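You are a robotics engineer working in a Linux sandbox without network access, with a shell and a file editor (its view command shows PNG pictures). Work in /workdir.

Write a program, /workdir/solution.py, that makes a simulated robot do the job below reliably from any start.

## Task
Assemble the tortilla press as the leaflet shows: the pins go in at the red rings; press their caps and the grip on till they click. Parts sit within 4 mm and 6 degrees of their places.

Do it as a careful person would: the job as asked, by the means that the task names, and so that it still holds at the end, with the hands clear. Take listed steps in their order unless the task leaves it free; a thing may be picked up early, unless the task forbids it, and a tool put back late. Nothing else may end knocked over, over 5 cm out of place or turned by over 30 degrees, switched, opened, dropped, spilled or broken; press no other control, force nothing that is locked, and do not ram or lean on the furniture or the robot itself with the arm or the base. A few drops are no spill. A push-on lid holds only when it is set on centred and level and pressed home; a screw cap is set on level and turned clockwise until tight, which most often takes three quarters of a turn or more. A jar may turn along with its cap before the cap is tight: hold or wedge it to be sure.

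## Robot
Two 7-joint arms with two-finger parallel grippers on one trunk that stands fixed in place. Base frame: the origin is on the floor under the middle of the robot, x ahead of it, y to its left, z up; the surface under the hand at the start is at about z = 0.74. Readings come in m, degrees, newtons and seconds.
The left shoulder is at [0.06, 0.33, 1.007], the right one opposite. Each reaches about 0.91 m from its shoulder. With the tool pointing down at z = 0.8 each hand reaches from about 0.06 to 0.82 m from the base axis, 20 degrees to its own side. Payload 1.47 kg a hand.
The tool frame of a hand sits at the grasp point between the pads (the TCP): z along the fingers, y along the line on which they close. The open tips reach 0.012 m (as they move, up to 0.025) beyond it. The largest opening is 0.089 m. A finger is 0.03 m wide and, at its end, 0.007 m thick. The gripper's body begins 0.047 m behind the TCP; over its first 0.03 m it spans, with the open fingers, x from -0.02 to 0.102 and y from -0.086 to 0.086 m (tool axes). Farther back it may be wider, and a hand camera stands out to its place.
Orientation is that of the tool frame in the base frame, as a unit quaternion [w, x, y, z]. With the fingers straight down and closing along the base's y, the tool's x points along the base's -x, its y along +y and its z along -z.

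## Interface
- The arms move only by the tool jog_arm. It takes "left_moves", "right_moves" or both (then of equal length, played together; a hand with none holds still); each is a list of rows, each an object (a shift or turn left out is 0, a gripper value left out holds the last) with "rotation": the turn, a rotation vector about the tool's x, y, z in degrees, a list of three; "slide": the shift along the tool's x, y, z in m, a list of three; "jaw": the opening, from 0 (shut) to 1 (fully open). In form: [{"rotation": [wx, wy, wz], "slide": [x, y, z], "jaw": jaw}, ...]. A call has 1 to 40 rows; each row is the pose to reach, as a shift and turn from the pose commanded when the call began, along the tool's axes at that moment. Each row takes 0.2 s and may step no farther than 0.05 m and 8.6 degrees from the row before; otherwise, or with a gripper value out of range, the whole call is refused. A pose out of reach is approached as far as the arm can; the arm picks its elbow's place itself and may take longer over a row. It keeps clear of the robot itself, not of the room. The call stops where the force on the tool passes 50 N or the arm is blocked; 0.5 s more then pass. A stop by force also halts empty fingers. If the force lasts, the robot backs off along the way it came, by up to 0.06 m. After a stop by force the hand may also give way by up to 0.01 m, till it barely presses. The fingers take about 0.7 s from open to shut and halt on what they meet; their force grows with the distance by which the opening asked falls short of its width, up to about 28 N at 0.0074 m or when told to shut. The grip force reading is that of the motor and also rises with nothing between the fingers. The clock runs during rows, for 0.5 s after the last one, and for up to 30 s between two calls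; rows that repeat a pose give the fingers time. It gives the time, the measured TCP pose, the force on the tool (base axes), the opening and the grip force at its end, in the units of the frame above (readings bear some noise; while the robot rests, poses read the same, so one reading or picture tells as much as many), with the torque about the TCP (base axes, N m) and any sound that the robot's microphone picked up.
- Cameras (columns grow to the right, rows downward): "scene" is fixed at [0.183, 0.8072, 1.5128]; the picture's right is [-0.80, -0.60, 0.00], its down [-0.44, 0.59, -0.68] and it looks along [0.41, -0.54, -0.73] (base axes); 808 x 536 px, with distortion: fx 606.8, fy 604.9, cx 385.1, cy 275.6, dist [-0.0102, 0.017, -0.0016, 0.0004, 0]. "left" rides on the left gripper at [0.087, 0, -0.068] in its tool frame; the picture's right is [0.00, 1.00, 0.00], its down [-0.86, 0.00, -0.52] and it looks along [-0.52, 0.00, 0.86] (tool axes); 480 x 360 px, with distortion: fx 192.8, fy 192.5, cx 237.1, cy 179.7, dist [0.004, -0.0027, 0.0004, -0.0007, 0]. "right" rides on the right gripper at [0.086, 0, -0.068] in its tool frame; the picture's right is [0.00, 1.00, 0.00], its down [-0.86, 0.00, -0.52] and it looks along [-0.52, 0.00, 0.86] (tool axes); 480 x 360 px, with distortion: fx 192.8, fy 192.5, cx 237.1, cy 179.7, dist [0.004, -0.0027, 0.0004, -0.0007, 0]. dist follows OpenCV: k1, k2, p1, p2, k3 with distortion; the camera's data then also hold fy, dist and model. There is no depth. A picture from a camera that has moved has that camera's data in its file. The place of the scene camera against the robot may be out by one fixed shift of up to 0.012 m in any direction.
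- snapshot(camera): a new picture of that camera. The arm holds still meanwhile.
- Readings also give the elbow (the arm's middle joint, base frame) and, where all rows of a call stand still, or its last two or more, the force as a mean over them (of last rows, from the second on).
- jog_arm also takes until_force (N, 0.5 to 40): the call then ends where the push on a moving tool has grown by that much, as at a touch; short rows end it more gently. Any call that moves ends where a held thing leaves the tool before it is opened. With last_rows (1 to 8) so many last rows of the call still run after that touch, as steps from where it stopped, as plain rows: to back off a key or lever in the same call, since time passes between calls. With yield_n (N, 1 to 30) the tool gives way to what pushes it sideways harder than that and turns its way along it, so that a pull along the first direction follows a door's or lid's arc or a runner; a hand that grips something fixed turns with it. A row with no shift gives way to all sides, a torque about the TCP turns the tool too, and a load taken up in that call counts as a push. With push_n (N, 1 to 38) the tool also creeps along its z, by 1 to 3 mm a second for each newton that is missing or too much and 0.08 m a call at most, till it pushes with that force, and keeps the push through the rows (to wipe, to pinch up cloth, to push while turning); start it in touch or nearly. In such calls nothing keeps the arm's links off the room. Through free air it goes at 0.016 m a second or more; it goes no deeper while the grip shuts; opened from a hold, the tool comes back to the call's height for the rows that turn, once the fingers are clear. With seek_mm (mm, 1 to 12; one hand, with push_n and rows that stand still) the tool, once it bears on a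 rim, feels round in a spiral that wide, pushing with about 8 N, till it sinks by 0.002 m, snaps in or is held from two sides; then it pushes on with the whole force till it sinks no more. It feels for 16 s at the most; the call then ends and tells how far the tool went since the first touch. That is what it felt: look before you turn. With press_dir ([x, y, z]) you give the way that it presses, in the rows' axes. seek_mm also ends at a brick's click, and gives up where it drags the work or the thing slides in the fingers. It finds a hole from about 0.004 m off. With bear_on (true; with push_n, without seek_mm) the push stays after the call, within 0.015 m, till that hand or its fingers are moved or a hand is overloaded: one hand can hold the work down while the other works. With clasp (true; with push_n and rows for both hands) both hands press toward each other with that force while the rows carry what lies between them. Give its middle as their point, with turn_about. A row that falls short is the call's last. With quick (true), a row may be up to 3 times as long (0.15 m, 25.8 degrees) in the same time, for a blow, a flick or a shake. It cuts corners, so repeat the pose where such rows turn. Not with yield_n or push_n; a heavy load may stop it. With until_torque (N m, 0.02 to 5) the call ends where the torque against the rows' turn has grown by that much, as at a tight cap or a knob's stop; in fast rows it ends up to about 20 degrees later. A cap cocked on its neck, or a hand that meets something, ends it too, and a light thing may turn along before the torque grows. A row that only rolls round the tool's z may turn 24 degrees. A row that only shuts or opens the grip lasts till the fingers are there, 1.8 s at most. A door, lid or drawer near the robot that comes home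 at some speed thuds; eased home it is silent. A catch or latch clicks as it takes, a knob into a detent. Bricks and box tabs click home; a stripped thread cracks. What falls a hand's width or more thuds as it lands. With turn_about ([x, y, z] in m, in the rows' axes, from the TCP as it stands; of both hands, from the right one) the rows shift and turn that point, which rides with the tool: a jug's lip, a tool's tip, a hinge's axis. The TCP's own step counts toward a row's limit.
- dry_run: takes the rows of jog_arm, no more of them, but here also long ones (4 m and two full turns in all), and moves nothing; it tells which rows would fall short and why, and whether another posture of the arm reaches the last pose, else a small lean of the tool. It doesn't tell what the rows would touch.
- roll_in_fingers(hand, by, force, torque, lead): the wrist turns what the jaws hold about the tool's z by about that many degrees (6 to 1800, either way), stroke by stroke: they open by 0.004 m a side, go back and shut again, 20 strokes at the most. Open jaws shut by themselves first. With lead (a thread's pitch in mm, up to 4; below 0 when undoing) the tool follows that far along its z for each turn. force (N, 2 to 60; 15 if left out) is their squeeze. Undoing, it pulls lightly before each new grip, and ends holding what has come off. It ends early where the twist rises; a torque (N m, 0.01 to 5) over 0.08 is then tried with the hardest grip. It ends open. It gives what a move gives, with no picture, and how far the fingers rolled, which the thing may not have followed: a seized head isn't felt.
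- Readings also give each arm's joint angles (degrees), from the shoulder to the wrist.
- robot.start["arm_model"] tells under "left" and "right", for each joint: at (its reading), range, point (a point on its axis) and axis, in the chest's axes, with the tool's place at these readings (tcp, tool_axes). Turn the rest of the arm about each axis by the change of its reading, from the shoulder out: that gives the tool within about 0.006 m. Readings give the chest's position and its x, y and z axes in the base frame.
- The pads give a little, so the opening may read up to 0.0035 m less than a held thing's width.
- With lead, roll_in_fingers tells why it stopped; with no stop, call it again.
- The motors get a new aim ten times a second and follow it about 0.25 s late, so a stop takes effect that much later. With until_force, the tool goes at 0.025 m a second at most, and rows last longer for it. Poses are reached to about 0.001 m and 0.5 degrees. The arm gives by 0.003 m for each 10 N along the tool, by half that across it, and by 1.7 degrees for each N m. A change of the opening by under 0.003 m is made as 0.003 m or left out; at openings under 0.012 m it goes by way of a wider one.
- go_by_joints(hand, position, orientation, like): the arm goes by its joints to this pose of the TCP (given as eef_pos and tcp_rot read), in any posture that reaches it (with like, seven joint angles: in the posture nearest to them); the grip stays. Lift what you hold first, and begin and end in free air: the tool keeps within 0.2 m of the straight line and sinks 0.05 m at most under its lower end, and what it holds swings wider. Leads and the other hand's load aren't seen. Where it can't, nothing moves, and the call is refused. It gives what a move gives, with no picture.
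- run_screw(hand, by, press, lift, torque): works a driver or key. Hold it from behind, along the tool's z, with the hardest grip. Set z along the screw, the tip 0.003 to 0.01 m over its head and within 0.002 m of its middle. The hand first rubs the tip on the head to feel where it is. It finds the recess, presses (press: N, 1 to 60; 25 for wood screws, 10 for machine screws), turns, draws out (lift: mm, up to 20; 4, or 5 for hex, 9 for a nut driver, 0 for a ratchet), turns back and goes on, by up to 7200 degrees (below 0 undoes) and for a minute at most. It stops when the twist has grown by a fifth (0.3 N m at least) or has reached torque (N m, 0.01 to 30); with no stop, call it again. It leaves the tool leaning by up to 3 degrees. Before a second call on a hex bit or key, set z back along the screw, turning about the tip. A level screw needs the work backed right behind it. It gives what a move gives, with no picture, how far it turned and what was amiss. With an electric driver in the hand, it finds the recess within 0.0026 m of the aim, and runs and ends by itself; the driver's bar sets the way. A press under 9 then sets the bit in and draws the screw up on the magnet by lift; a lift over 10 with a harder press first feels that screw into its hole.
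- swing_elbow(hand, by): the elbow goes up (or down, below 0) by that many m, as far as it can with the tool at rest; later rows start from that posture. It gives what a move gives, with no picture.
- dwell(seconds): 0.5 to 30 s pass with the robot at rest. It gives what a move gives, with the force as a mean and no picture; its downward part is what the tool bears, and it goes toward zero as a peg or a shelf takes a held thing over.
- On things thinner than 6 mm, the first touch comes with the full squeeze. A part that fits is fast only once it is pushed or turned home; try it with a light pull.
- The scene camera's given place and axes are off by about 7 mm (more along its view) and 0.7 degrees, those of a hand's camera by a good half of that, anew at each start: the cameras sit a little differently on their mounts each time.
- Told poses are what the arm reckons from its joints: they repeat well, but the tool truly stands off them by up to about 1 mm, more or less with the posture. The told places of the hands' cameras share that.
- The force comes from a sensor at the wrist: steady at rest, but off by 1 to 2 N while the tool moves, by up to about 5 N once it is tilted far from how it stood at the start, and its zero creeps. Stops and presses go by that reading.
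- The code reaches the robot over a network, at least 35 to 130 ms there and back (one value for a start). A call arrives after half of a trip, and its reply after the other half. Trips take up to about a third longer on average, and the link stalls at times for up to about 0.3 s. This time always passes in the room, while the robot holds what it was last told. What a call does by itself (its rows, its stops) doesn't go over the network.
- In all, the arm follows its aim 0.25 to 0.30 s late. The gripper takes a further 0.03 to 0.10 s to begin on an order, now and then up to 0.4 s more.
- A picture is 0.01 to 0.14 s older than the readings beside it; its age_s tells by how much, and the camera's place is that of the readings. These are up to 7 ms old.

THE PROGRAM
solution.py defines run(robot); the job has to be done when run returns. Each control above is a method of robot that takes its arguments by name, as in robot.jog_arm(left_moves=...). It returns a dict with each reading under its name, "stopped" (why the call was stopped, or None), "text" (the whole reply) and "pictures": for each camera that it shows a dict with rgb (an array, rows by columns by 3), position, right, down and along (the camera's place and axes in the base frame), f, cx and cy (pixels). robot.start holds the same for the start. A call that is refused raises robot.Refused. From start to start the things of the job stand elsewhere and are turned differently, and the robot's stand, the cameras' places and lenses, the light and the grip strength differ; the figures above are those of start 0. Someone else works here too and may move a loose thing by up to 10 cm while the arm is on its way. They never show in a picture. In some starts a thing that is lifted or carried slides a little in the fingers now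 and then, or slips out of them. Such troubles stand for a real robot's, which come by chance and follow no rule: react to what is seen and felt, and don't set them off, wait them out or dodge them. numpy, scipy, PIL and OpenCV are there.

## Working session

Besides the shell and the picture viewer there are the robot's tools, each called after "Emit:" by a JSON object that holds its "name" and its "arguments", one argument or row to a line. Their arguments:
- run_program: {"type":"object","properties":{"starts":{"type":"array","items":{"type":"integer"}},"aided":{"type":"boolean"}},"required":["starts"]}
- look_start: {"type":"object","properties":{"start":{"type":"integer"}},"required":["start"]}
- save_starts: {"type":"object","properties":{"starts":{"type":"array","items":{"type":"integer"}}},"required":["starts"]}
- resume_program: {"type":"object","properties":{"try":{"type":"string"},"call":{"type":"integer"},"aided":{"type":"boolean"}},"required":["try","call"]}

Start 0 reads:
time_s: 0.0
left_eef_pos: [0.4547, 0.2541, 1.0607]
left_tcp_rot: [0.0, 0.0, 1.0, 0.0]
left_force: [0.0, 0.0, 0.0]
left_torque: [0.0, 0.0, 0.0]
left_width: 0.0889
left_grasp_force: 0.1
left_joint angles: [68.3, -24.0, -47.1, 116.5, -17.6, 80.8, -153.3]
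left_elbow: [0.0641, 0.425, 1.2891]
right_eef_pos: [0.4366, -0.154, 1.0094]
right_tcp_rot: [0.0, 0.0, 1.0, 0.0]
right_force: [0.0, 0.0, 0.0]
right_torque: [0.0, 0.0, 0.0]
right_width: 0.0889
right_grasp_force: 0.1
right_joint angles: [83.2, -20.0, -51.3, 121.9, -16.4, 71.6, -141.1]
right_elbow: [0.093, -0.4039, 1.294]
chest position: [0.0001, 0.0, 1.007]
chest axes: [[1.0, 0.0004, 0.0], [-0.0004, 1.0, 0.0], [0.0, 0.0, 1.0]]
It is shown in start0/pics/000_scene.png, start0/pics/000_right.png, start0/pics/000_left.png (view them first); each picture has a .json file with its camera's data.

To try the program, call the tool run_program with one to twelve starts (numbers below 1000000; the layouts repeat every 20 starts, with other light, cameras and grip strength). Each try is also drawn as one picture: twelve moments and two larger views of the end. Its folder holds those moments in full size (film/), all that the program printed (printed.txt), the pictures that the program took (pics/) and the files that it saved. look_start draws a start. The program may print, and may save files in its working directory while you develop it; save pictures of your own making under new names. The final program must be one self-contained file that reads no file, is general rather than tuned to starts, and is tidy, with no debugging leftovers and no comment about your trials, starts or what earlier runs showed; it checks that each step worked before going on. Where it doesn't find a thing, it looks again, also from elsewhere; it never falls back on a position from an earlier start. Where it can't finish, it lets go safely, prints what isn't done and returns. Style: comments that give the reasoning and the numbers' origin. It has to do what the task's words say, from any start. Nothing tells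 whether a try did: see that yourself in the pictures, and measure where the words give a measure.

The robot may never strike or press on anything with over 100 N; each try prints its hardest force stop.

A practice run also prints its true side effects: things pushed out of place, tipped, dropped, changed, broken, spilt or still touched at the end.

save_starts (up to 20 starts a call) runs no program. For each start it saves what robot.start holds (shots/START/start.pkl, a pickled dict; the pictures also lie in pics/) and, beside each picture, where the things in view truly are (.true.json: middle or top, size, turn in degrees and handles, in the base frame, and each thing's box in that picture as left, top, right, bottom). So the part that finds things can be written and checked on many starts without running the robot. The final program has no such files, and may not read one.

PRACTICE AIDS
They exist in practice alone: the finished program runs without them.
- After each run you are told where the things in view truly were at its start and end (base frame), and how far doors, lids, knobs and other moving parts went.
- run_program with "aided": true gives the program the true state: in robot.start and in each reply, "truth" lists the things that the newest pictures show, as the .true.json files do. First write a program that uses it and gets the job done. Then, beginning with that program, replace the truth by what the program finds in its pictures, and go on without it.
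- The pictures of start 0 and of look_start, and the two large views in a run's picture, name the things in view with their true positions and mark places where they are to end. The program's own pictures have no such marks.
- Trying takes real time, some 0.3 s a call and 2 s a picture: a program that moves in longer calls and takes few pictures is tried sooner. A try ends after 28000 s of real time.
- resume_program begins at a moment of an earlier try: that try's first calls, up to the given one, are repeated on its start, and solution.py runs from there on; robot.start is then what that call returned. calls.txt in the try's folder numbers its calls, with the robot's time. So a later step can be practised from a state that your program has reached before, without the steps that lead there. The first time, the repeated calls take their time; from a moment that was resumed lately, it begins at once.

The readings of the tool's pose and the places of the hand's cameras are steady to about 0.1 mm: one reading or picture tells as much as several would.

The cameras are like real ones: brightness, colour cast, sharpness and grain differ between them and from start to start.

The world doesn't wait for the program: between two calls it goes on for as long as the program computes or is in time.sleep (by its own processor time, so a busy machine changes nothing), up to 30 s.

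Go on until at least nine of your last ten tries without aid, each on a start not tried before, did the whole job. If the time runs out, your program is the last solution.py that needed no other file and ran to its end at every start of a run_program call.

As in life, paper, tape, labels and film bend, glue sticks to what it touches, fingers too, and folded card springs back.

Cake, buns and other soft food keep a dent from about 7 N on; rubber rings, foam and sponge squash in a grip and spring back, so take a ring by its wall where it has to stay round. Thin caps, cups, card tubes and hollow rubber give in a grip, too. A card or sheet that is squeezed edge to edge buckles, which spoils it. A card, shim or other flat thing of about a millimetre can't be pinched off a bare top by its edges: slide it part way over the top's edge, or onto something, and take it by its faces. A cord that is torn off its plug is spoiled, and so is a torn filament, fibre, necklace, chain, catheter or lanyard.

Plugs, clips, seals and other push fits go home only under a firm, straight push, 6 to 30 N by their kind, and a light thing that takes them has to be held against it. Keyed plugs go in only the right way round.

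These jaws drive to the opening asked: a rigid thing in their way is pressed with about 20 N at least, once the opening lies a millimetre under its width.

```bash
cd /workdir; ls -laR . | head -50; cat start0/pics/*.json; nproc; free -g; python3 -V; pip list 2>/dev/null
```

```text
.:
total 16
drwxr-xr-x  4 agent agent 4096 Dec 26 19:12 .
drwxr-xr-x 22 root  root  4096 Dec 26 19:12 ..
drwxr-xr-x  2 agent agent 4096 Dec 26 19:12 pics
drwxr-xr-x  3 agent agent 4096 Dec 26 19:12 start0

./pics:
total 8
drwxr-xr-x 2 agent agent 4096 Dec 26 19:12 .
drwxr-xr-x 4 agent agent 4096 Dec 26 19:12 ..

./start0:
total 12
drwxr-xr-x 3 agent agent 4096 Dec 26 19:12 .
drwxr-xr-x 4 agent agent 4096 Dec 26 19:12 ..
drwxr-xr-x 2 agent agent 4096 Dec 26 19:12 pics

./start0/pics:
total 1064
drwxr-xr-x 2 agent agent   4096 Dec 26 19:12 .
drwxr-xr-x 3 agent agent   4096 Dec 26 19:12 ..
-rw-r--r-- 1 agent agent    275 Jan  1  1970 000_left.json
-rw-r--r-- 1 agent agent 236016 Jan  1  1970 000_left.png
-rw-r--r-- 1 agent agent    272 Jan  1  1970 000_right.json
-rw-r--r-- 1 agent agent 241620 Jan  1  1970 000_right.png
-rw-r--r-- 1 agent agent    274 Jan  1  1970 000_scene.json
-rw-r--r-- 1 agent agent 586967 Jan  1  1970 000_scene.png
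{"position": [0.3676, 0.2542, 1.1283], "right": [0.0016, 1.0, -0.0007], "down": [0.8559, -0.0009, 0.5173], "along": [0.5173, -0.0014, -0.8559], "f": 192.8, "cx": 237.1, "cy": 179.7, "fy": 192.5, "dist": [0.004, -0.0027, 0.0004, -0.0007, 0], "model": "radial", "age_s": 0.085}{"position": [0.3501, -0.1544, 1.0777], "right": [0.0007, 1.0, -0.0011], "down": [0.8559, 0.0, 0.5172], "along": [0.5172, -0.0012, -0.8559], "f": 192.8, "cx": 237.1, "cy": 179.7, "fy": 192.5, "dist": [0.004, -0.0027, 0.0004, -0.0007, 0], "model": "radial", "age_s": 0.071}{"position": [0.183, 0.8072, 1.5128], "right": [-0.8001, -0.5999, 0.0], "down": [-0.44, 0.5868, -0.6798], "along": [0.4078, -0.5439, -0.7334], "f": 606.8, "cx": 385.1, "cy": 275.6, "fy": 604.9, "dist": [-0.0102, 0.017, -0.0016, 0.0004, 0], "model": "radial", "age_s": 0.062}2
               total        used        free      shared  buff/cache   available
Mem:               3           0           3           0           0           3
Swap:              0           0           0
Python 3.13.15
```

View /workdir/start0/pics/000_scene.png

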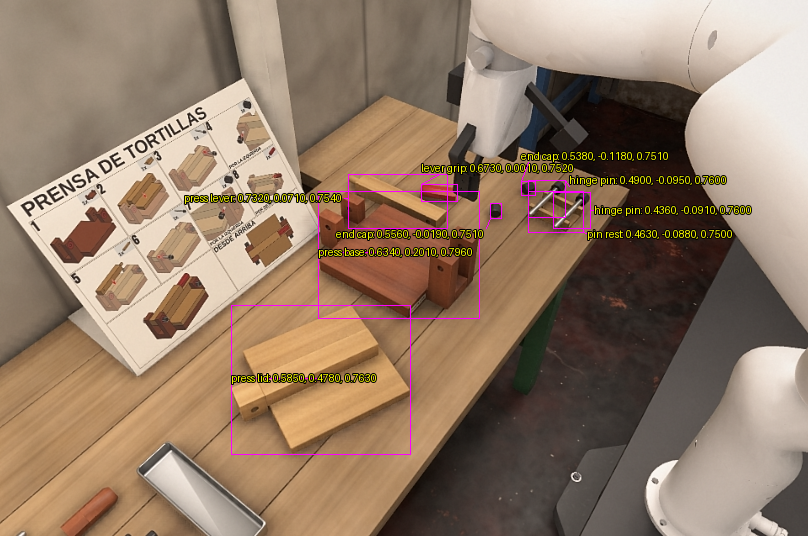

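View /workdir/start0/pics/000_right.png

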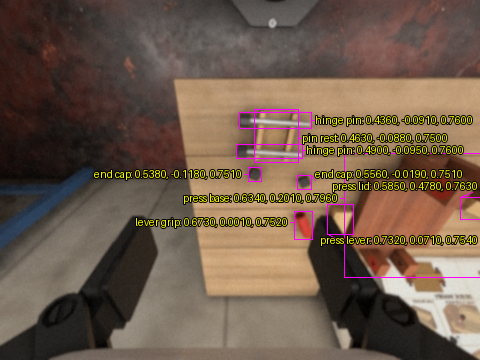

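View /workdir/start0/pics/000_left.png

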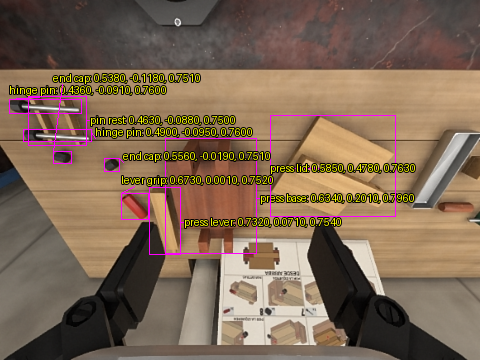

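Emit:
{"name": "save_starts", "arguments": {
  "starts": [0,1,2,3,4,5,6,7,8,9,10,11,12,13,14,15,16,17,18,19]
}}

```text
shots/0: start.pkl, pics/000_scene.true.json, pics/000_right.true.json, pics/000_left.true.json
shots/1: start.pkl, pics/000_scene.true.json, pics/000_right.true.json, pics/000_left.true.json
shots/2: start.pkl, pics/000_scene.true.json, pics/000_right.true.json, pics/000_left.true.json
shots/3: start.pkl, pics/000_scene.true.json, pics/000_right.true.json, pics/000_left.true.json
shots/4: start.pkl, pics/000_scene.true.json, pics/000_right.true.json, pics/000_left.true.json
shots/5: start.pkl, pics/000_scene.true.json, pics/000_right.true.json, pics/000_left.true.json
shots/6: start.pkl, pics/000_scene.true.json, pics/000_right.true.json, pics/000_left.true.json
shots/7: start.pkl, pics/000_scene.true.json, pics/000_right.true.json, pics/000_left.true.json
shots/8: start.pkl, pics/000_scene.true.json, pics/000_right.true.json, pics/000_left.true.json
shots/9: start.pkl, pics/000_scene.true.json, pics/000_right.true.json, pics/000_left.true.json
shots/10: start.pkl, pics/000_scene.true.json, pics/000_right.true.json, pics/000_left.true.json
shots/11: start.pkl, pics/000_scene.true.json, pics/000_right.true.json, pics/000_left.true.json
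shots/12: start.pkl, pics/000_scene.true.json, pics/000_right.true.json, pics/000_left.true.json
shots/13: start.pkl, pics/000_scene.true.json, pics/000_right.true.json, pics/000_left.true.json
shots/14: start.pkl, pics/000_scene.true.json, pics/000_right.true.json, pics/000_left.true.json
shots/15: start.pkl, pics/000_scene.true.json, pics/000_right.true.json, pics/000_left.true.json
shots/16: start.pkl, pics/000_scene.true.json, pics/000_right.true.json, pics/000_left.true.json
shots/17: start.pkl, pics/000_scene.true.json, pics/000_right.true.json, pics/000_left.true.json
shots/18: start.pkl, pics/000_scene.true.json, pics/000_right.true.json, pics/000_left.true.json
shots/19: start.pkl, pics/000_scene.true.json, pics/000_right.true.json, pics/000_left.true.json
```

```bash
cd /workdir; ls -R shots/0; cat shots/0/pics/000_scene.true.json; python3 -c "
import pickle
s=pickle.load(open('shots/0/start.pkl','rb'))
for k,v in s.items():
    if k=='pictures':
        for c,p in v.items(): print(c,{a:(b if a!='rgb' else b.shape) for a,b in p.items()})
    else: print(k,v)
import cv2,scipy,numpy;print(cv2.__version__,scipy.__version__,numpy.__version__)
"; which gcc g++ cc
```

```text
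shots/0:
pics
start.pkl

shots/0/pics:
000_left.json
000_left.png
000_left.true.json
000_right.json
000_right.png
000_right.true.json
000_scene.json
000_scene.png
000_scene.true.json
{"time_s": 0.0, "things": [{"name": "press base", "centre": [0.634, 0.201, 0.796], "size": [0.19, 0.274, 0.111], "yaw": -89.0, "tilt": 0, "foot_top_z": [0.74, 0.851], "box": [318, 191, 479, 318]}, {"name": "press lid", "centre": [0.585, 0.478, 0.763], "size": [0.19, 0.23, 0.047], "yaw": -24.0, "tilt": 0, "foot_top_z": [0.74, 0.787], "box": [231, 305, 410, 454]}, {"name": "press lever", "centre": [0.732, 0.071, 0.754], "size": [0.036, 0.028, 0.223], "yaw": -90.0, "tilt": 90, "foot_top_z": [0.74, 0.768], "box": [348, 174, 447, 228]}, {"name": "hinge pin", "centre": [0.436, -0.091, 0.76], "size": [0.021, 0.021, 0.116], "yaw": -94.0, "tilt": 90, "foot_top_z": [0.749, 0.77], "box": [553, 192, 590, 228]}, {"name": "hinge pin", "centre": [0.49, -0.095, 0.76], "size": [0.021, 0.021, 0.116], "yaw": -94.0, "tilt": 90, "foot_top_z": [0.749, 0.77], "box": [528, 180, 565, 217]}, {"name": "lever grip", "centre": [0.673, 0.001, 0.752], "size": [0.025, 0.025, 0.07], "yaw": -65.0, "tilt": 90, "foot_top_z": [0.74, 0.765], "box": [421, 184, 457, 201]}, {"name": "end cap", "centre": [0.556, -0.019, 0.751], "size": [0.021, 0.021, 0.02], "yaw": 39.0, "tilt": 90, "foot_top_z": [0.74, 0.761], "box": [490, 203, 501, 218]}, {"name": "end cap", "centre": [0.538, -0.118, 0.751], "size": [0.021, 0.021, 0.02], "yaw": -14.0, "tilt": 90, "foot_top_z": [0.74, 0.761], "box": [521, 181, 535, 195]}, {"name": "pin rest", "centre": [0.463, -0.088, 0.75], "size": [0.06, 0.084, 0.021], "yaw": -94.0, "tilt": 0, "foot_top_z": [0.74, 0.761], "box": [528, 191, 583, 232]}]}stopped None
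text time_s: 0.0
left_eef_pos: [0.4547, 0.2541, 1.0607]
left_tcp_rot: [0.0, 0.0, 1.0, 0.0]
left_force: [0.0, 0.0, 0.0]
left_torque: [0.0, 0.0, 0.0]
left_width: 0.0889
left_grasp_force: 0.1
left_joint angles: [68.3, -24.0, -47.1, 116.5, -17.6, 80.8, -153.3]
left_elbow: [0.0641, 0.425, 1.2891]
right_eef_pos: [0.4366, -0.154, 1.0094]
right_tcp_rot: [0.0, 0.0, 1.0, 0.0]
right_force: [0.0, 0.0, 0.0]
right_torque: [0.0, 0.0, 0.0]
right_width: 0.0889
right_grasp_force: 0.1
right_joint angles: [83.2, -20.0, -51.3, 121.9, -16.4, 71.6, -141.1]
right_elbow: [0.093, -0.4039, 1.294]
chest position: [0.0001, 0.0, 1.007]
chest axes: [[1.0, 0.0004, 0.0], [-0.0004, 1.0, 0.0], [0.0, 0.0, 1.0]]
time_s 0.0
left_eef_pos [0.4547, 0.2541, 1.0607]
left_tcp_rot [0.0, 0.0, 1.0, 0.0]
left_force [0.0, 0.0, 0.0]
left_torque [0.0, 0.0, 0.0]
left_width 0.0889
left_grasp_force 0.1
left_joint angles [68.3, -24.0, -47.1, 116.5, -17.6, 80.8, -153.3]
left_elbow [0.0641, 0.425, 1.2891]
right_eef_pos [0.4366, -0.154, 1.0094]
right_tcp_rot [0.0, 0.0, 1.0, 0.0]
right_force [0.0, 0.0, 0.0]
right_torque [0.0, 0.0, 0.0]
right_width 0.0889
right_grasp_force 0.1
right_joint angles [83.2, -20.0, -51.3, 121.9, -16.4, 71.6, -141.1]
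right_elbow [0.093, -0.4039, 1.294]
chest position [0.0001, 0.0, 1.007]
chest axes [[1.0, 0.0004, 0.0], [-0.0004, 1.0, 0.0], [0.0, 0.0, 1.0]]
scene {'position': array([0.183 , 0.8072, 1.5128]), 'right': array([-0.8001, -0.5999,  0.    ]), 'down': array([-0.44  ,  0.5868, -0.6798]), 'along': array([ 0.4078, -0.5439, -0.7334]), 'f': 606.8, 'cx': 385.1, 'cy': 275.6, 'fy': 604.9, 'dist': array([-0.0102,  0.017 , -0.0016,  0.0004,  0.    ]), 'model': 'radial', 'age_s': 0.062, 'rgb': (536, 808, 3)}
right {'position': array([ 0.3501, -0.1544,  1.0777]), 'right': array([ 7.0e-04,  1.0e+00, -1.1e-03]), 'down': array([0.8559, 0.    , 0.5172]), 'along': array([ 0.5172, -0.0012, -0.8559]), 'f': 192.8, 'cx': 237.1, 'cy': 179.7, 'fy': 192.5, 'dist': array([ 0.004 , -0.0027,  0.0004, -0.0007,  0.    ]), 'model': 'radial', 'age_s': 0.071, 'rgb': (360, 480, 3)}
left {'position': array([0.3676, 0.2542, 1.1283]), 'right': array([ 1.6e-03,  1.0e+00, -7.0e-04]), 'down': array([ 0.8559, -0.0009,  0.5173]), 'along': array([ 0.5173, -0.0014, -0.8559]), 'f': 192.8, 'cx': 237.1, 'cy': 179.7, 'fy': 192.5, 'dist': array([ 0.004 , -0.0027,  0.0004, -0.0007,  0.    ]), 'model': 'radial', 'age_s': 0.085, 'rgb': (360, 480, 3)}
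arm_model {'left': {'at': [68.31, -24.01, -47.07, 116.51, -17.58, 80.78, -153.31], 'range': [[-175.0, 175.0], [-116.0, 118.0], [-175.0, 175.0], [-3.0, 181.0], [-175.0, 175.0], [-95.0, 178.0], [-175.0, 175.0]], 'point': [[0.06, 0.33, 0.0], [0.06, 0.33, 0.0], [0.0159, 0.4408, 0.2677], [0.0637, 0.4246, 0.2822], [0.3868, 0.2881, 0.3004], [0.3868, 0.2881, 0.3004], [0.4547, 0.254, 0.2035]], 'axis': [[0.0, 0.0, -1.0], [0.9292, 0.3696, 0.0], [0.1504, -0.378, -0.9135], [0.3857, 0.8732, -0.2979], [-0.8817, 0.444, 0.1597], [0.4498, 0.8931, 0.0002], [-0.0005, 0.0, 1.0]], 'slides': [False, False, False, False, False, False, False], 'tcp': [0.4548, 0.2539, 0.0537], 'tool_axes': [[-1.0, 0.0006, -0.0005], [0.0006, 1.0, 0.0], [0.0005, 0.0, -1.0]]}, 'right': {'at': [83.22, -20.03, -51.34, 121.89, -16.39, 71.65, -141.08], 'range': [[-175.0, 175.0], [-116.0, 118.0], [-175.0, 175.0], [-3.0, 181.0], [-175.0, 175.0], [-95.0, 178.0], [-175.0, 175.0]], 'point': [[0.06, -0.33, 0.0], [0.06, -0.33, 0.0], [0.0482, -0.4296, 0.2753], [0.0925, -0.4039, 0.2865], [0.3774, -0.202, 0.2493], [0.3774, -0.202, 0.2493], [0.4365, -0.1542, 0.1523]], 'axis': [[0.0, 0.0, 1.0], [-0.993, 0.118, 0.0], [-0.0404, -0.3401, 0.9395], [-0.5337, 0.8023, 0.2674], [0.7385, 0.5962, -0.3148], [-0.6283, 0.778, -0.0004], [0.0003, -0.0002, -1.0]], 'slides': [False, False, False, False, False, False, False], 'tcp': [0.4366, -0.1543, 0.0025], 'tool_axes': [[-1.0, 0.0, -0.0003], [0.0, 1.0, -0.0002], [0.0003, -0.0002, -1.0]]}}
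4.12.0 1.16.1 2.3.5which: no gcc in (/usr/local/sbin:/usr/local/bin:/usr/sbin:/usr/bin:/sbin:/bin)
which: no g++ in (/usr/local/sbin:/usr/local/bin:/usr/sbin:/usr/bin:/sbin:/bin)
which: no cc in (/usr/local/sbin:/usr/local/bin:/usr/sbin:/usr/bin:/sbin:/bin)
```

```bash
cd /workdir; mkdir -p tmp; python3 -c "
import cv2
im=cv2.imread('shots/0/pics/000_scene.png')
cv2.imwrite('tmp/a.png',cv2.resize(im[70:390,0:330],None,fx=4,fy=4,interpolation=cv2.INTER_CUBIC))
cv2.imwrite('tmp/b.png',cv2.resize(im[150:470,220:620],None,fx=3.5,fy=3.5,interpolation=cv2.INTER_CUBIC))
"
```

```text
(no output)
```

View /workdir/tmp/a.png

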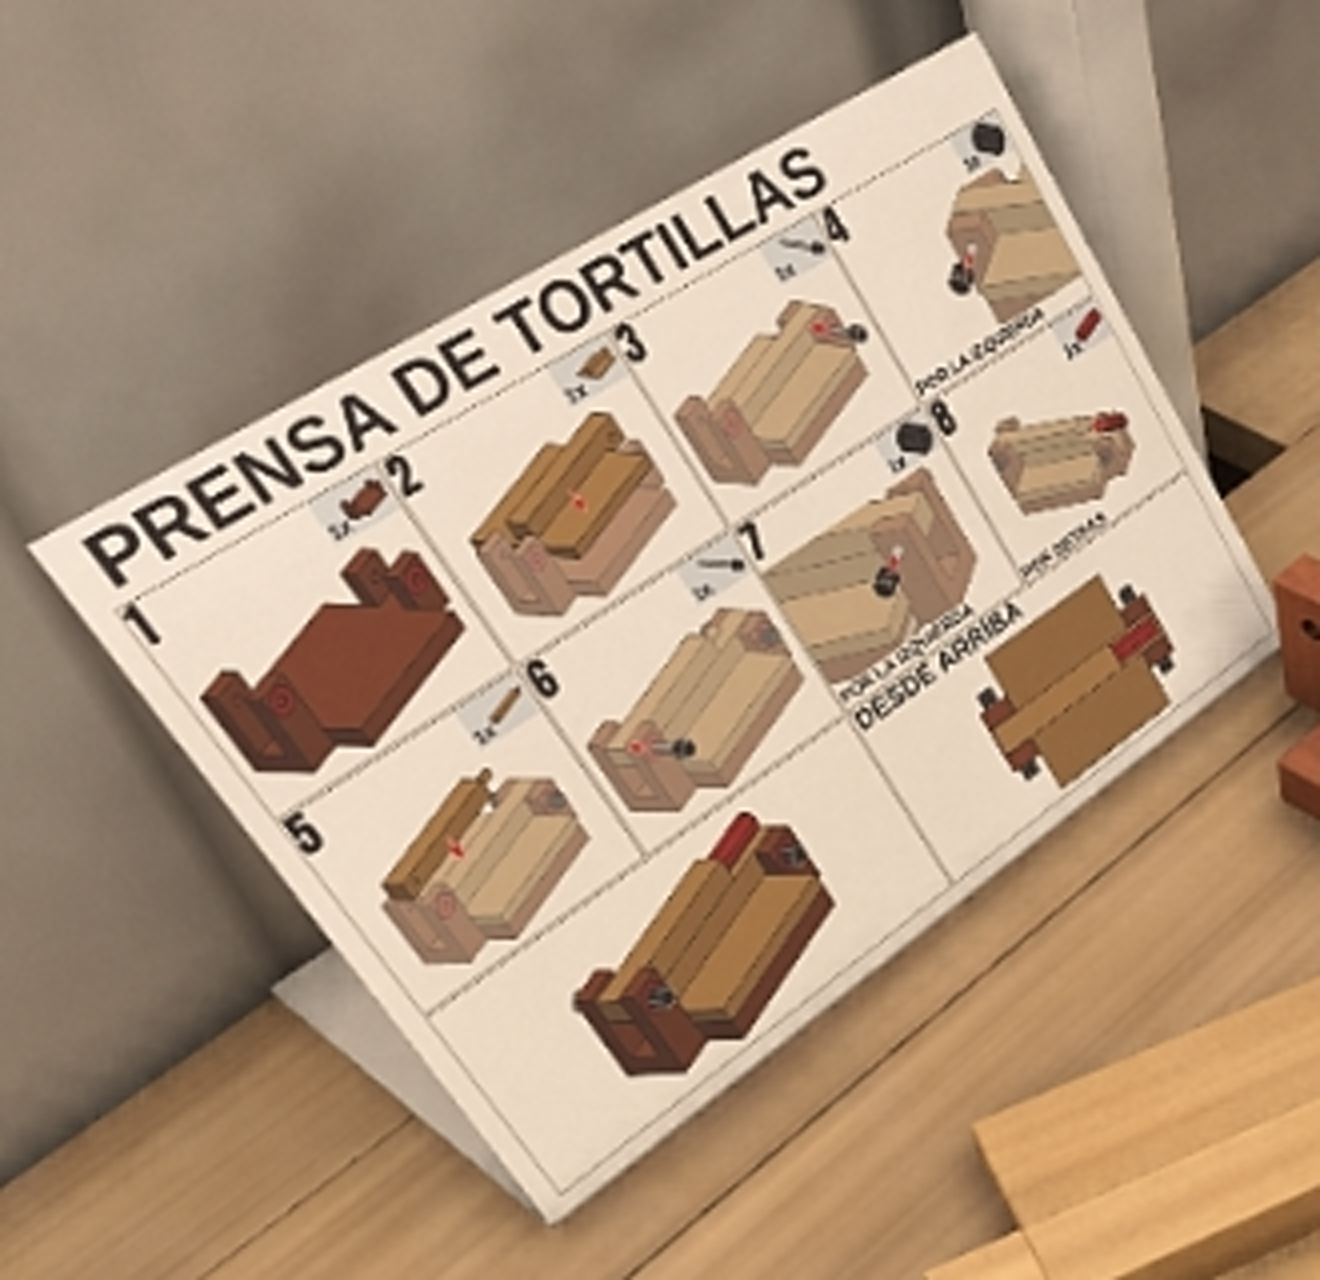

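View /workdir/tmp/b.png

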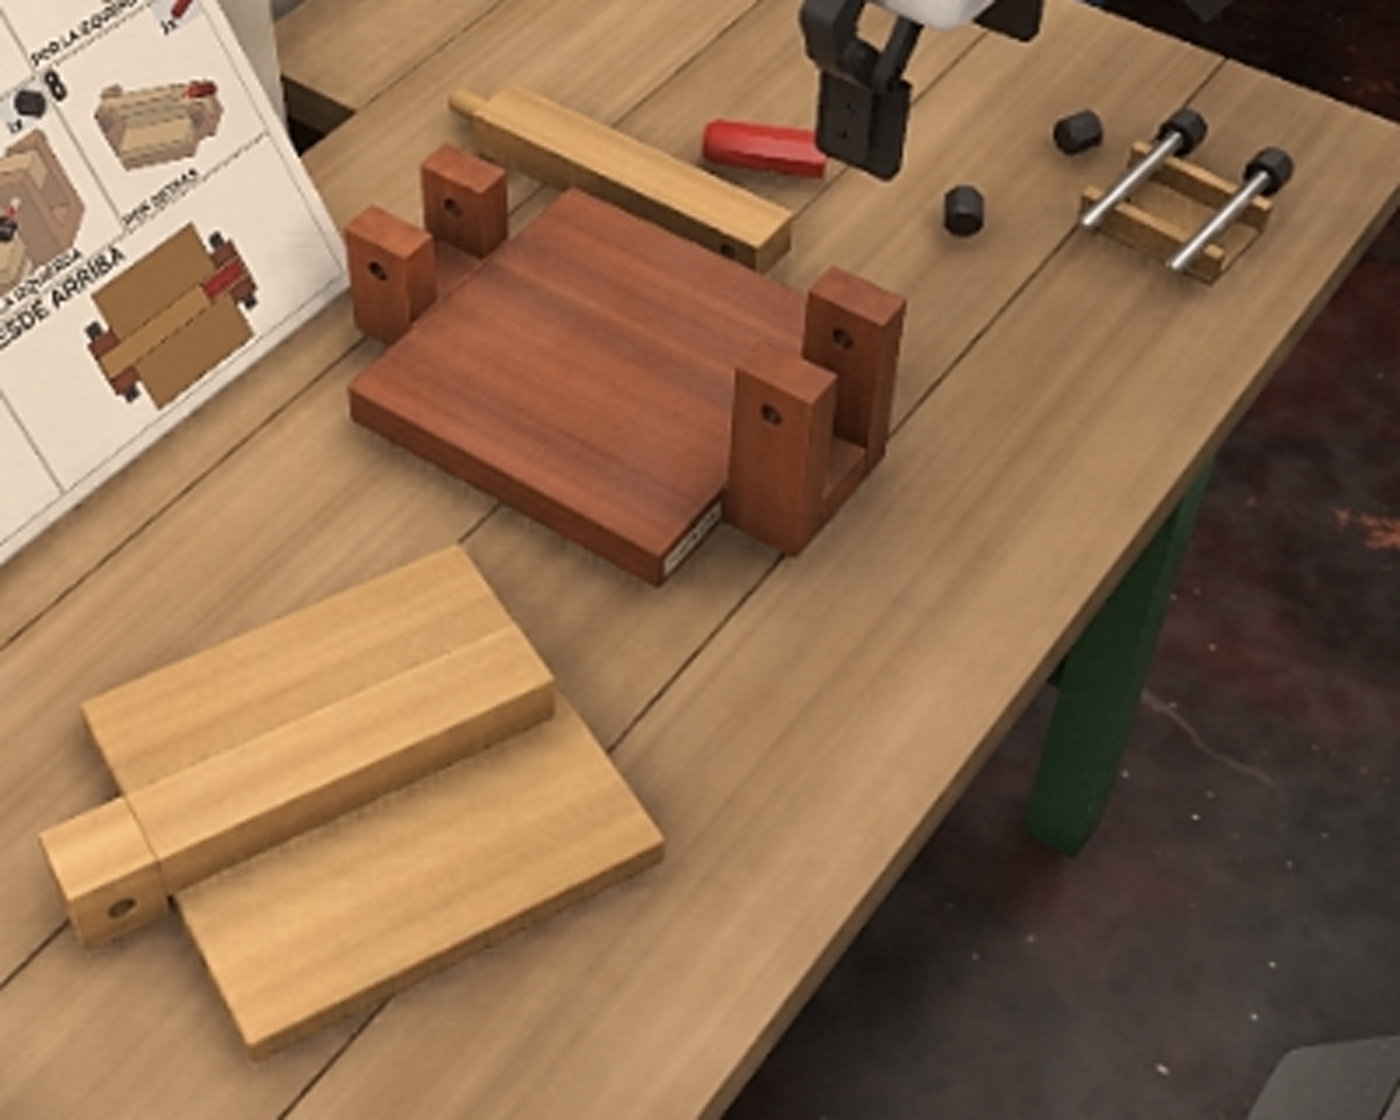

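```bash
cd /workdir; python3 -c "
import cv2,numpy as np,json
for k in range(4):
    ims=[cv2.imread(f'shots/{i}/pics/000_scene.png') for i in range(k*6,min(20,k*6+6))]
    ims=[cv2.resize(i,(808,536)) for i in ims]
    while len(ims)<6: ims.append(np.zeros_like(ims[0]))
    cv2.imwrite(f'tmp/m{k}.png',np.vstack([np.hstack(ims[j*2:j*2+2]) for j in range(3)]))
import pickle
for i in range(20):
    th={}
    s=pickle.load(open(f'shots/{i}/start.pkl','rb'))
    print('---',i,s['left_eef_pos'],s['right_eef_pos'],s['pictures']['scene']['position'],s['pictures']['scene']['rgb'].shape,s['pictures']['left']['rgb'].shape,s['pictures']['left']['f'])
    for c in ['scene','left','right']:
        for t in json.load(open(f'shots/{i}/pics/000_{c}.true.json'))['things']:
            th[(t['name'],tuple(t['centre']))]=t
    for k in sorted(th): t=th[k]; print('  ',t['name'],t['centre'],t['size'],t['yaw'],t['tilt'])
" > tmp/layouts.txt; head -70 tmp/layouts.txt; grep -e '---' tmp/layouts.txt
```

```text
--- 0 [0.4547, 0.2541, 1.0607] [0.4366, -0.154, 1.0094] [0.183  0.8072 1.5128] (536, 808, 3) (360, 480, 3) 192.8
   end cap [0.538, -0.118, 0.751] [0.021, 0.021, 0.02] -14.0 90
   end cap [0.556, -0.019, 0.751] [0.021, 0.021, 0.02] 39.0 90
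   hinge pin [0.436, -0.091, 0.76] [0.021, 0.021, 0.116] -94.0 90
   hinge pin [0.49, -0.095, 0.76] [0.021, 0.021, 0.116] -94.0 90
   lever grip [0.673, 0.001, 0.752] [0.025, 0.025, 0.07] -65.0 90
   pin rest [0.463, -0.088, 0.75] [0.06, 0.084, 0.021] -94.0 0
   press base [0.634, 0.201, 0.796] [0.19, 0.274, 0.111] -89.0 0
   press lever [0.732, 0.071, 0.754] [0.036, 0.028, 0.223] -90.0 90
   press lid [0.585, 0.478, 0.763] [0.19, 0.23, 0.047] -24.0 0
--- 1 [0.4363, 0.1546, 1.012] [0.4228, -0.1897, 1.0314] [0.0326 0.714  1.3729] (536, 808, 3) (360, 480, 3) 192.8
   end cap [0.606, -0.226, 0.751] [0.021, 0.021, 0.02] 29.0 90
   end cap [0.657, -0.133, 0.751] [0.021, 0.021, 0.02] 40.0 90
   hinge pin [0.467, -0.182, 0.76] [0.021, 0.021, 0.116] -108.0 90
   hinge pin [0.518, -0.199, 0.76] [0.021, 0.021, 0.116] -108.0 90
   lever grip [0.73, -0.128, 0.752] [0.025, 0.025, 0.07] -93.0 90
   pin rest [0.494, -0.186, 0.75] [0.06, 0.084, 0.021] -108.0 0
   press base [0.558, 0.111, 0.796] [0.19, 0.274, 0.111] 83.0 0
   press lever [0.584, -0.052, 0.754] [0.036, 0.028, 0.223] -89.0 90
   press lid [0.643, 0.384, 0.763] [0.19, 0.23, 0.047] -18.0 0
--- 2 [0.4296, 0.1718, 1.0638] [0.4437, -0.1323, 1.0547] [0.1297 0.7075 1.5361] (536, 808, 3) (360, 480, 3) 192.8
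   end cap [0.703, -0.077, 0.751] [0.021, 0.021, 0.02] 8.0 90
   end cap [0.844, -0.135, 0.751] [0.021, 0.021, 0.02] 21.0 90
   hinge pin [0.507, -0.082, 0.76] [0.021, 0.021, 0.116] -103.0 90
   hinge pin [0.56, -0.094, 0.76] [0.021, 0.021, 0.116] -103.0 90
   lever grip [0.64, -0.1, 0.752] [0.025, 0.025, 0.07] -63.0 90
   pin rest [0.534, -0.083, 0.75] [0.06, 0.084, 0.021] -103.0 0
   press base [0.601, 0.152, 0.796] [0.19, 0.274, 0.111] -96.0 0
   press lever [0.659, 0.005, 0.754] [0.036, 0.028, 0.223] -90.0 90
   press lid [0.651, 0.418, 0.763] [0.19, 0.23, 0.047] 61.0 0
--- 3 [0.3867, 0.0641, 1.0838] [0.4061, -0.2222, 1.0939] [0.1143 0.5598 1.5924] (536, 808, 3) (360, 480, 3) 192.8
   end cap [0.704, -0.269, 0.751] [0.021, 0.021, 0.02] 0.0 90
   end cap [0.731, -0.208, 0.751] [0.021, 0.021, 0.02] 40.0 90
   hinge pin [0.475, -0.19, 0.76] [0.021, 0.021, 0.116] -87.0 90
   hinge pin [0.529, -0.188, 0.76] [0.021, 0.021, 0.116] -87.0 90
   lever grip [0.597, -0.058, 0.752] [0.025, 0.025, 0.07] -82.0 90
   pin rest [0.502, -0.184, 0.75] [0.06, 0.084, 0.021] -87.0 0
   press base [0.584, 0.074, 0.796] [0.19, 0.274, 0.111] -91.0 0
   press lever [0.674, -0.118, 0.754] [0.036, 0.028, 0.223] -94.0 90
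   press lid [0.586, 0.352, 0.763] [0.19, 0.23, 0.047] -112.0 0
--- 4 [0.422, 0.1909, 1.0537] [0.3525, -0.1713, 1.0967] [0.0236 0.768  1.3959] (536, 808, 3) (360, 480, 3) 192.8
   end cap [0.604, -0.09, 0.751] [0.021, 0.021, 0.02] 14.0 90
   end cap [0.662, -0.193, 0.751] [0.021, 0.021, 0.02] -16.0 90
   hinge pin [0.454, -0.125, 0.76] [0.021, 0.021, 0.116] -81.0 90
   hinge pin [0.508, -0.116, 0.76] [0.021, 0.021, 0.116] -81.0 90
   lever grip [0.69, -0.084, 0.752] [0.025, 0.025, 0.07] -110.0 90
   pin rest [0.48, -0.116, 0.75] [0.06, 0.084, 0.021] -81.0 0
   press base [0.557, 0.158, 0.796] [0.19, 0.274, 0.111] -87.0 0
   press lever [0.668, 0.004, 0.754] [0.036, 0.028, 0.223] -94.0 90
   press lid [0.584, 0.439, 0.763] [0.19, 0.23, 0.047] -55.0 0
--- 5 [0.4463, 0.2879, 1.0432] [0.4867, -0.1163, 0.9983] [0.2242 0.8487 1.5015] (536, 808, 3) (360, 480, 3) 192.8
   end cap [0.645, 0.006, 0.751] [0.021, 0.021, 0.02] 42.0 90
   end cap [0.662, -0.075, 0.751] [0.021, 0.021, 0.02] 3.0 90
   hinge pin [0.498, 0.012, 0.76] [0.021, 0.021, 0.116] -95.0 90
   hinge pin [0.552, 0.008, 0.76] [0.021, 0.021, 0.116] -95.0 90
   lever grip [0.803, 0.012, 0.752] [0.025, 0.025, 0.07] -114.0 90
   pin rest [0.525, 0.015, 0.75] [0.06, 0.084, 0.021] -95.0 0
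   press base [0.608, 0.303, 0.796] [0.19, 0.274, 0.111] -80.0 0
   press lever [0.749, 0.113, 0.754] [0.036, 0.028, 0.223] -94.0 90
   press lid [0.574, 0.57, 0.763] [0.19, 0.23, 0.047] 1.0 0
--- 6 [0.3666, 0.1386, 1.0778] [0.3685, -0.1328, 1.0853] [0.1495 0.8784 1.39  ] (536, 808, 3) (360, 480, 3) 192.8
   end cap [0.583, -0.093, 0.751] [0.021, 0.021, 0.02] 28.0 90
   end cap [0.726, -0.171, 0.751] [0.021, 0.021, 0.02] 13.0 90
   hinge pin [0.528, -0.168, 0.76] [0.021, 0.021, 0.116] -104.0 90
   hinge pin [0.58, -0.181, 0.76] [0.021, 0.021, 0.116] -104.0 90
   lever grip [0.766, -0.111, 0.752] [0.025, 0.025, 0.07] -84.0 90
   pin rest [0.556, -0.17, 0.75] [0.06, 0.084, 0.021] -104.0 0
   press base [0.639, 0.146, 0.796] [0.19, 0.274, 0.111] -86.0 0
   press lever [0.625, -0.001, 0.754] [0.036, 0.028, 0.223] -86.0 90
   press lid [0.626, 0.448, 0.763] [0.19, 0.23, 0.047] 146.0 0
--- 0 [0.4547, 0.2541, 1.0607] [0.4366, -0.154, 1.0094] [0.183  0.8072 1.5128] (536, 808, 3) (360, 480, 3) 192.8
--- 1 [0.4363, 0.1546, 1.012] [0.4228, -0.1897, 1.0314] [0.0326 0.714  1.3729] (536, 808, 3) (360, 480, 3) 192.8
--- 2 [0.4296, 0.1718, 1.0638] [0.4437, -0.1323, 1.0547] [0.1297 0.7075 1.5361] (536, 808, 3) (360, 480, 3) 192.8
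--- 3 [0.3867, 0.0641, 1.0838] [0.4061, -0.2222, 1.0939] [0.1143 0.5598 1.5924] (536, 808, 3) (360, 480, 3) 192.8
--- 4 [0.422, 0.1909, 1.0537] [0.3525, -0.1713, 1.0967] [0.0236 0.768  1.3959] (536, 808, 3) (360, 480, 3) 192.8
--- 5 [0.4463, 0.2879, 1.0432] [0.4867, -0.1163, 0.9983] [0.2242 0.8487 1.5015] (536, 808, 3) (360, 480, 3) 192.8
--- 6 [0.3666, 0.1386, 1.0778] [0.3685, -0.1328, 1.0853] [0.1495 0.8784 1.39  ] (536, 808, 3) (360, 480, 3) 192.8
--- 7 [0.4483, 0.2453, 1.0313] [0.4232, -0.1866, 1.0598] [0.1359 0.8439 1.4781] (536, 808, 3) (360, 480, 3) 192.8
--- 8 [0.3792, 0.0972, 1.0884] [0.4923, -0.2566, 1.0167] [0.2933 0.815  1.4371] (536, 808, 3) (360, 480, 3) 192.8
--- 9 [0.4239, 0.1857, 1.0449] [0.3605, -0.1519, 1.0878] [0.174  0.697  1.5445] (536, 808, 3) (360, 480, 3) 192.8
--- 10 [0.4384, 0.1504, 1.0351] [0.3594, -0.1561, 1.0848] [0.0354 0.6893 1.4278] (536, 808, 3) (360, 480, 3) 192.8
--- 11 [0.4031, 0.2276, 1.0918] [0.4232, -0.1861, 1.0812] [ 0.0731 -0.3264  1.5283] (536, 808, 3) (360, 480, 3) 192.8
--- 12 [0.4438, 0.1306, 1.0182] [0.3939, -0.2428, 1.0679] [0.2005 1.1421 1.5456] (536, 808, 3) (360, 480, 3) 192.8
--- 13 [0.3534, 0.1684, 1.0974] [0.4389, -0.1466, 1.0056] [0.1037 1.0895 1.6962] (536, 808, 3) (360, 480, 3) 192.8
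--- 14 [0.4246, 0.1848, 1.0227] [0.4239, -0.1857, 1.0324] [0.1707 0.845  1.3784] (536, 808, 3) (360, 480, 3) 192.8
--- 15 [0.4554, 0.2362, 1.0942] [0.3748, -0.1122, 1.0676] [0.2542 1.2347 1.5765] (536, 808, 3) (360, 480, 3) 192.8
--- 16 [0.4136, 0.2079, 1.0732] [0.4374, -0.1513, 1.0028] [0.3902 0.9485 1.4197] (536, 808, 3) (360, 480, 3) 192.8
--- 17 [0.3629, 0.1478, 1.0914] [0.4168, -0.2004, 1.0607] [0.1378 1.0087 1.7346] (536, 808, 3) (360, 480, 3) 192.8
--- 18 [0.425, 0.1829, 1.0575] [0.486, -0.2381, 1.0107] [0.4225 0.9687 1.4011] (536, 808, 3) (360, 480, 3) 192.8
--- 19 [0.4256, 0.1808, 1.0728] [0.3927, -0.2447, 1.0705] [0.2789 1.0573 1.7546] (536, 808, 3) (360, 480, 3) 192.8
```

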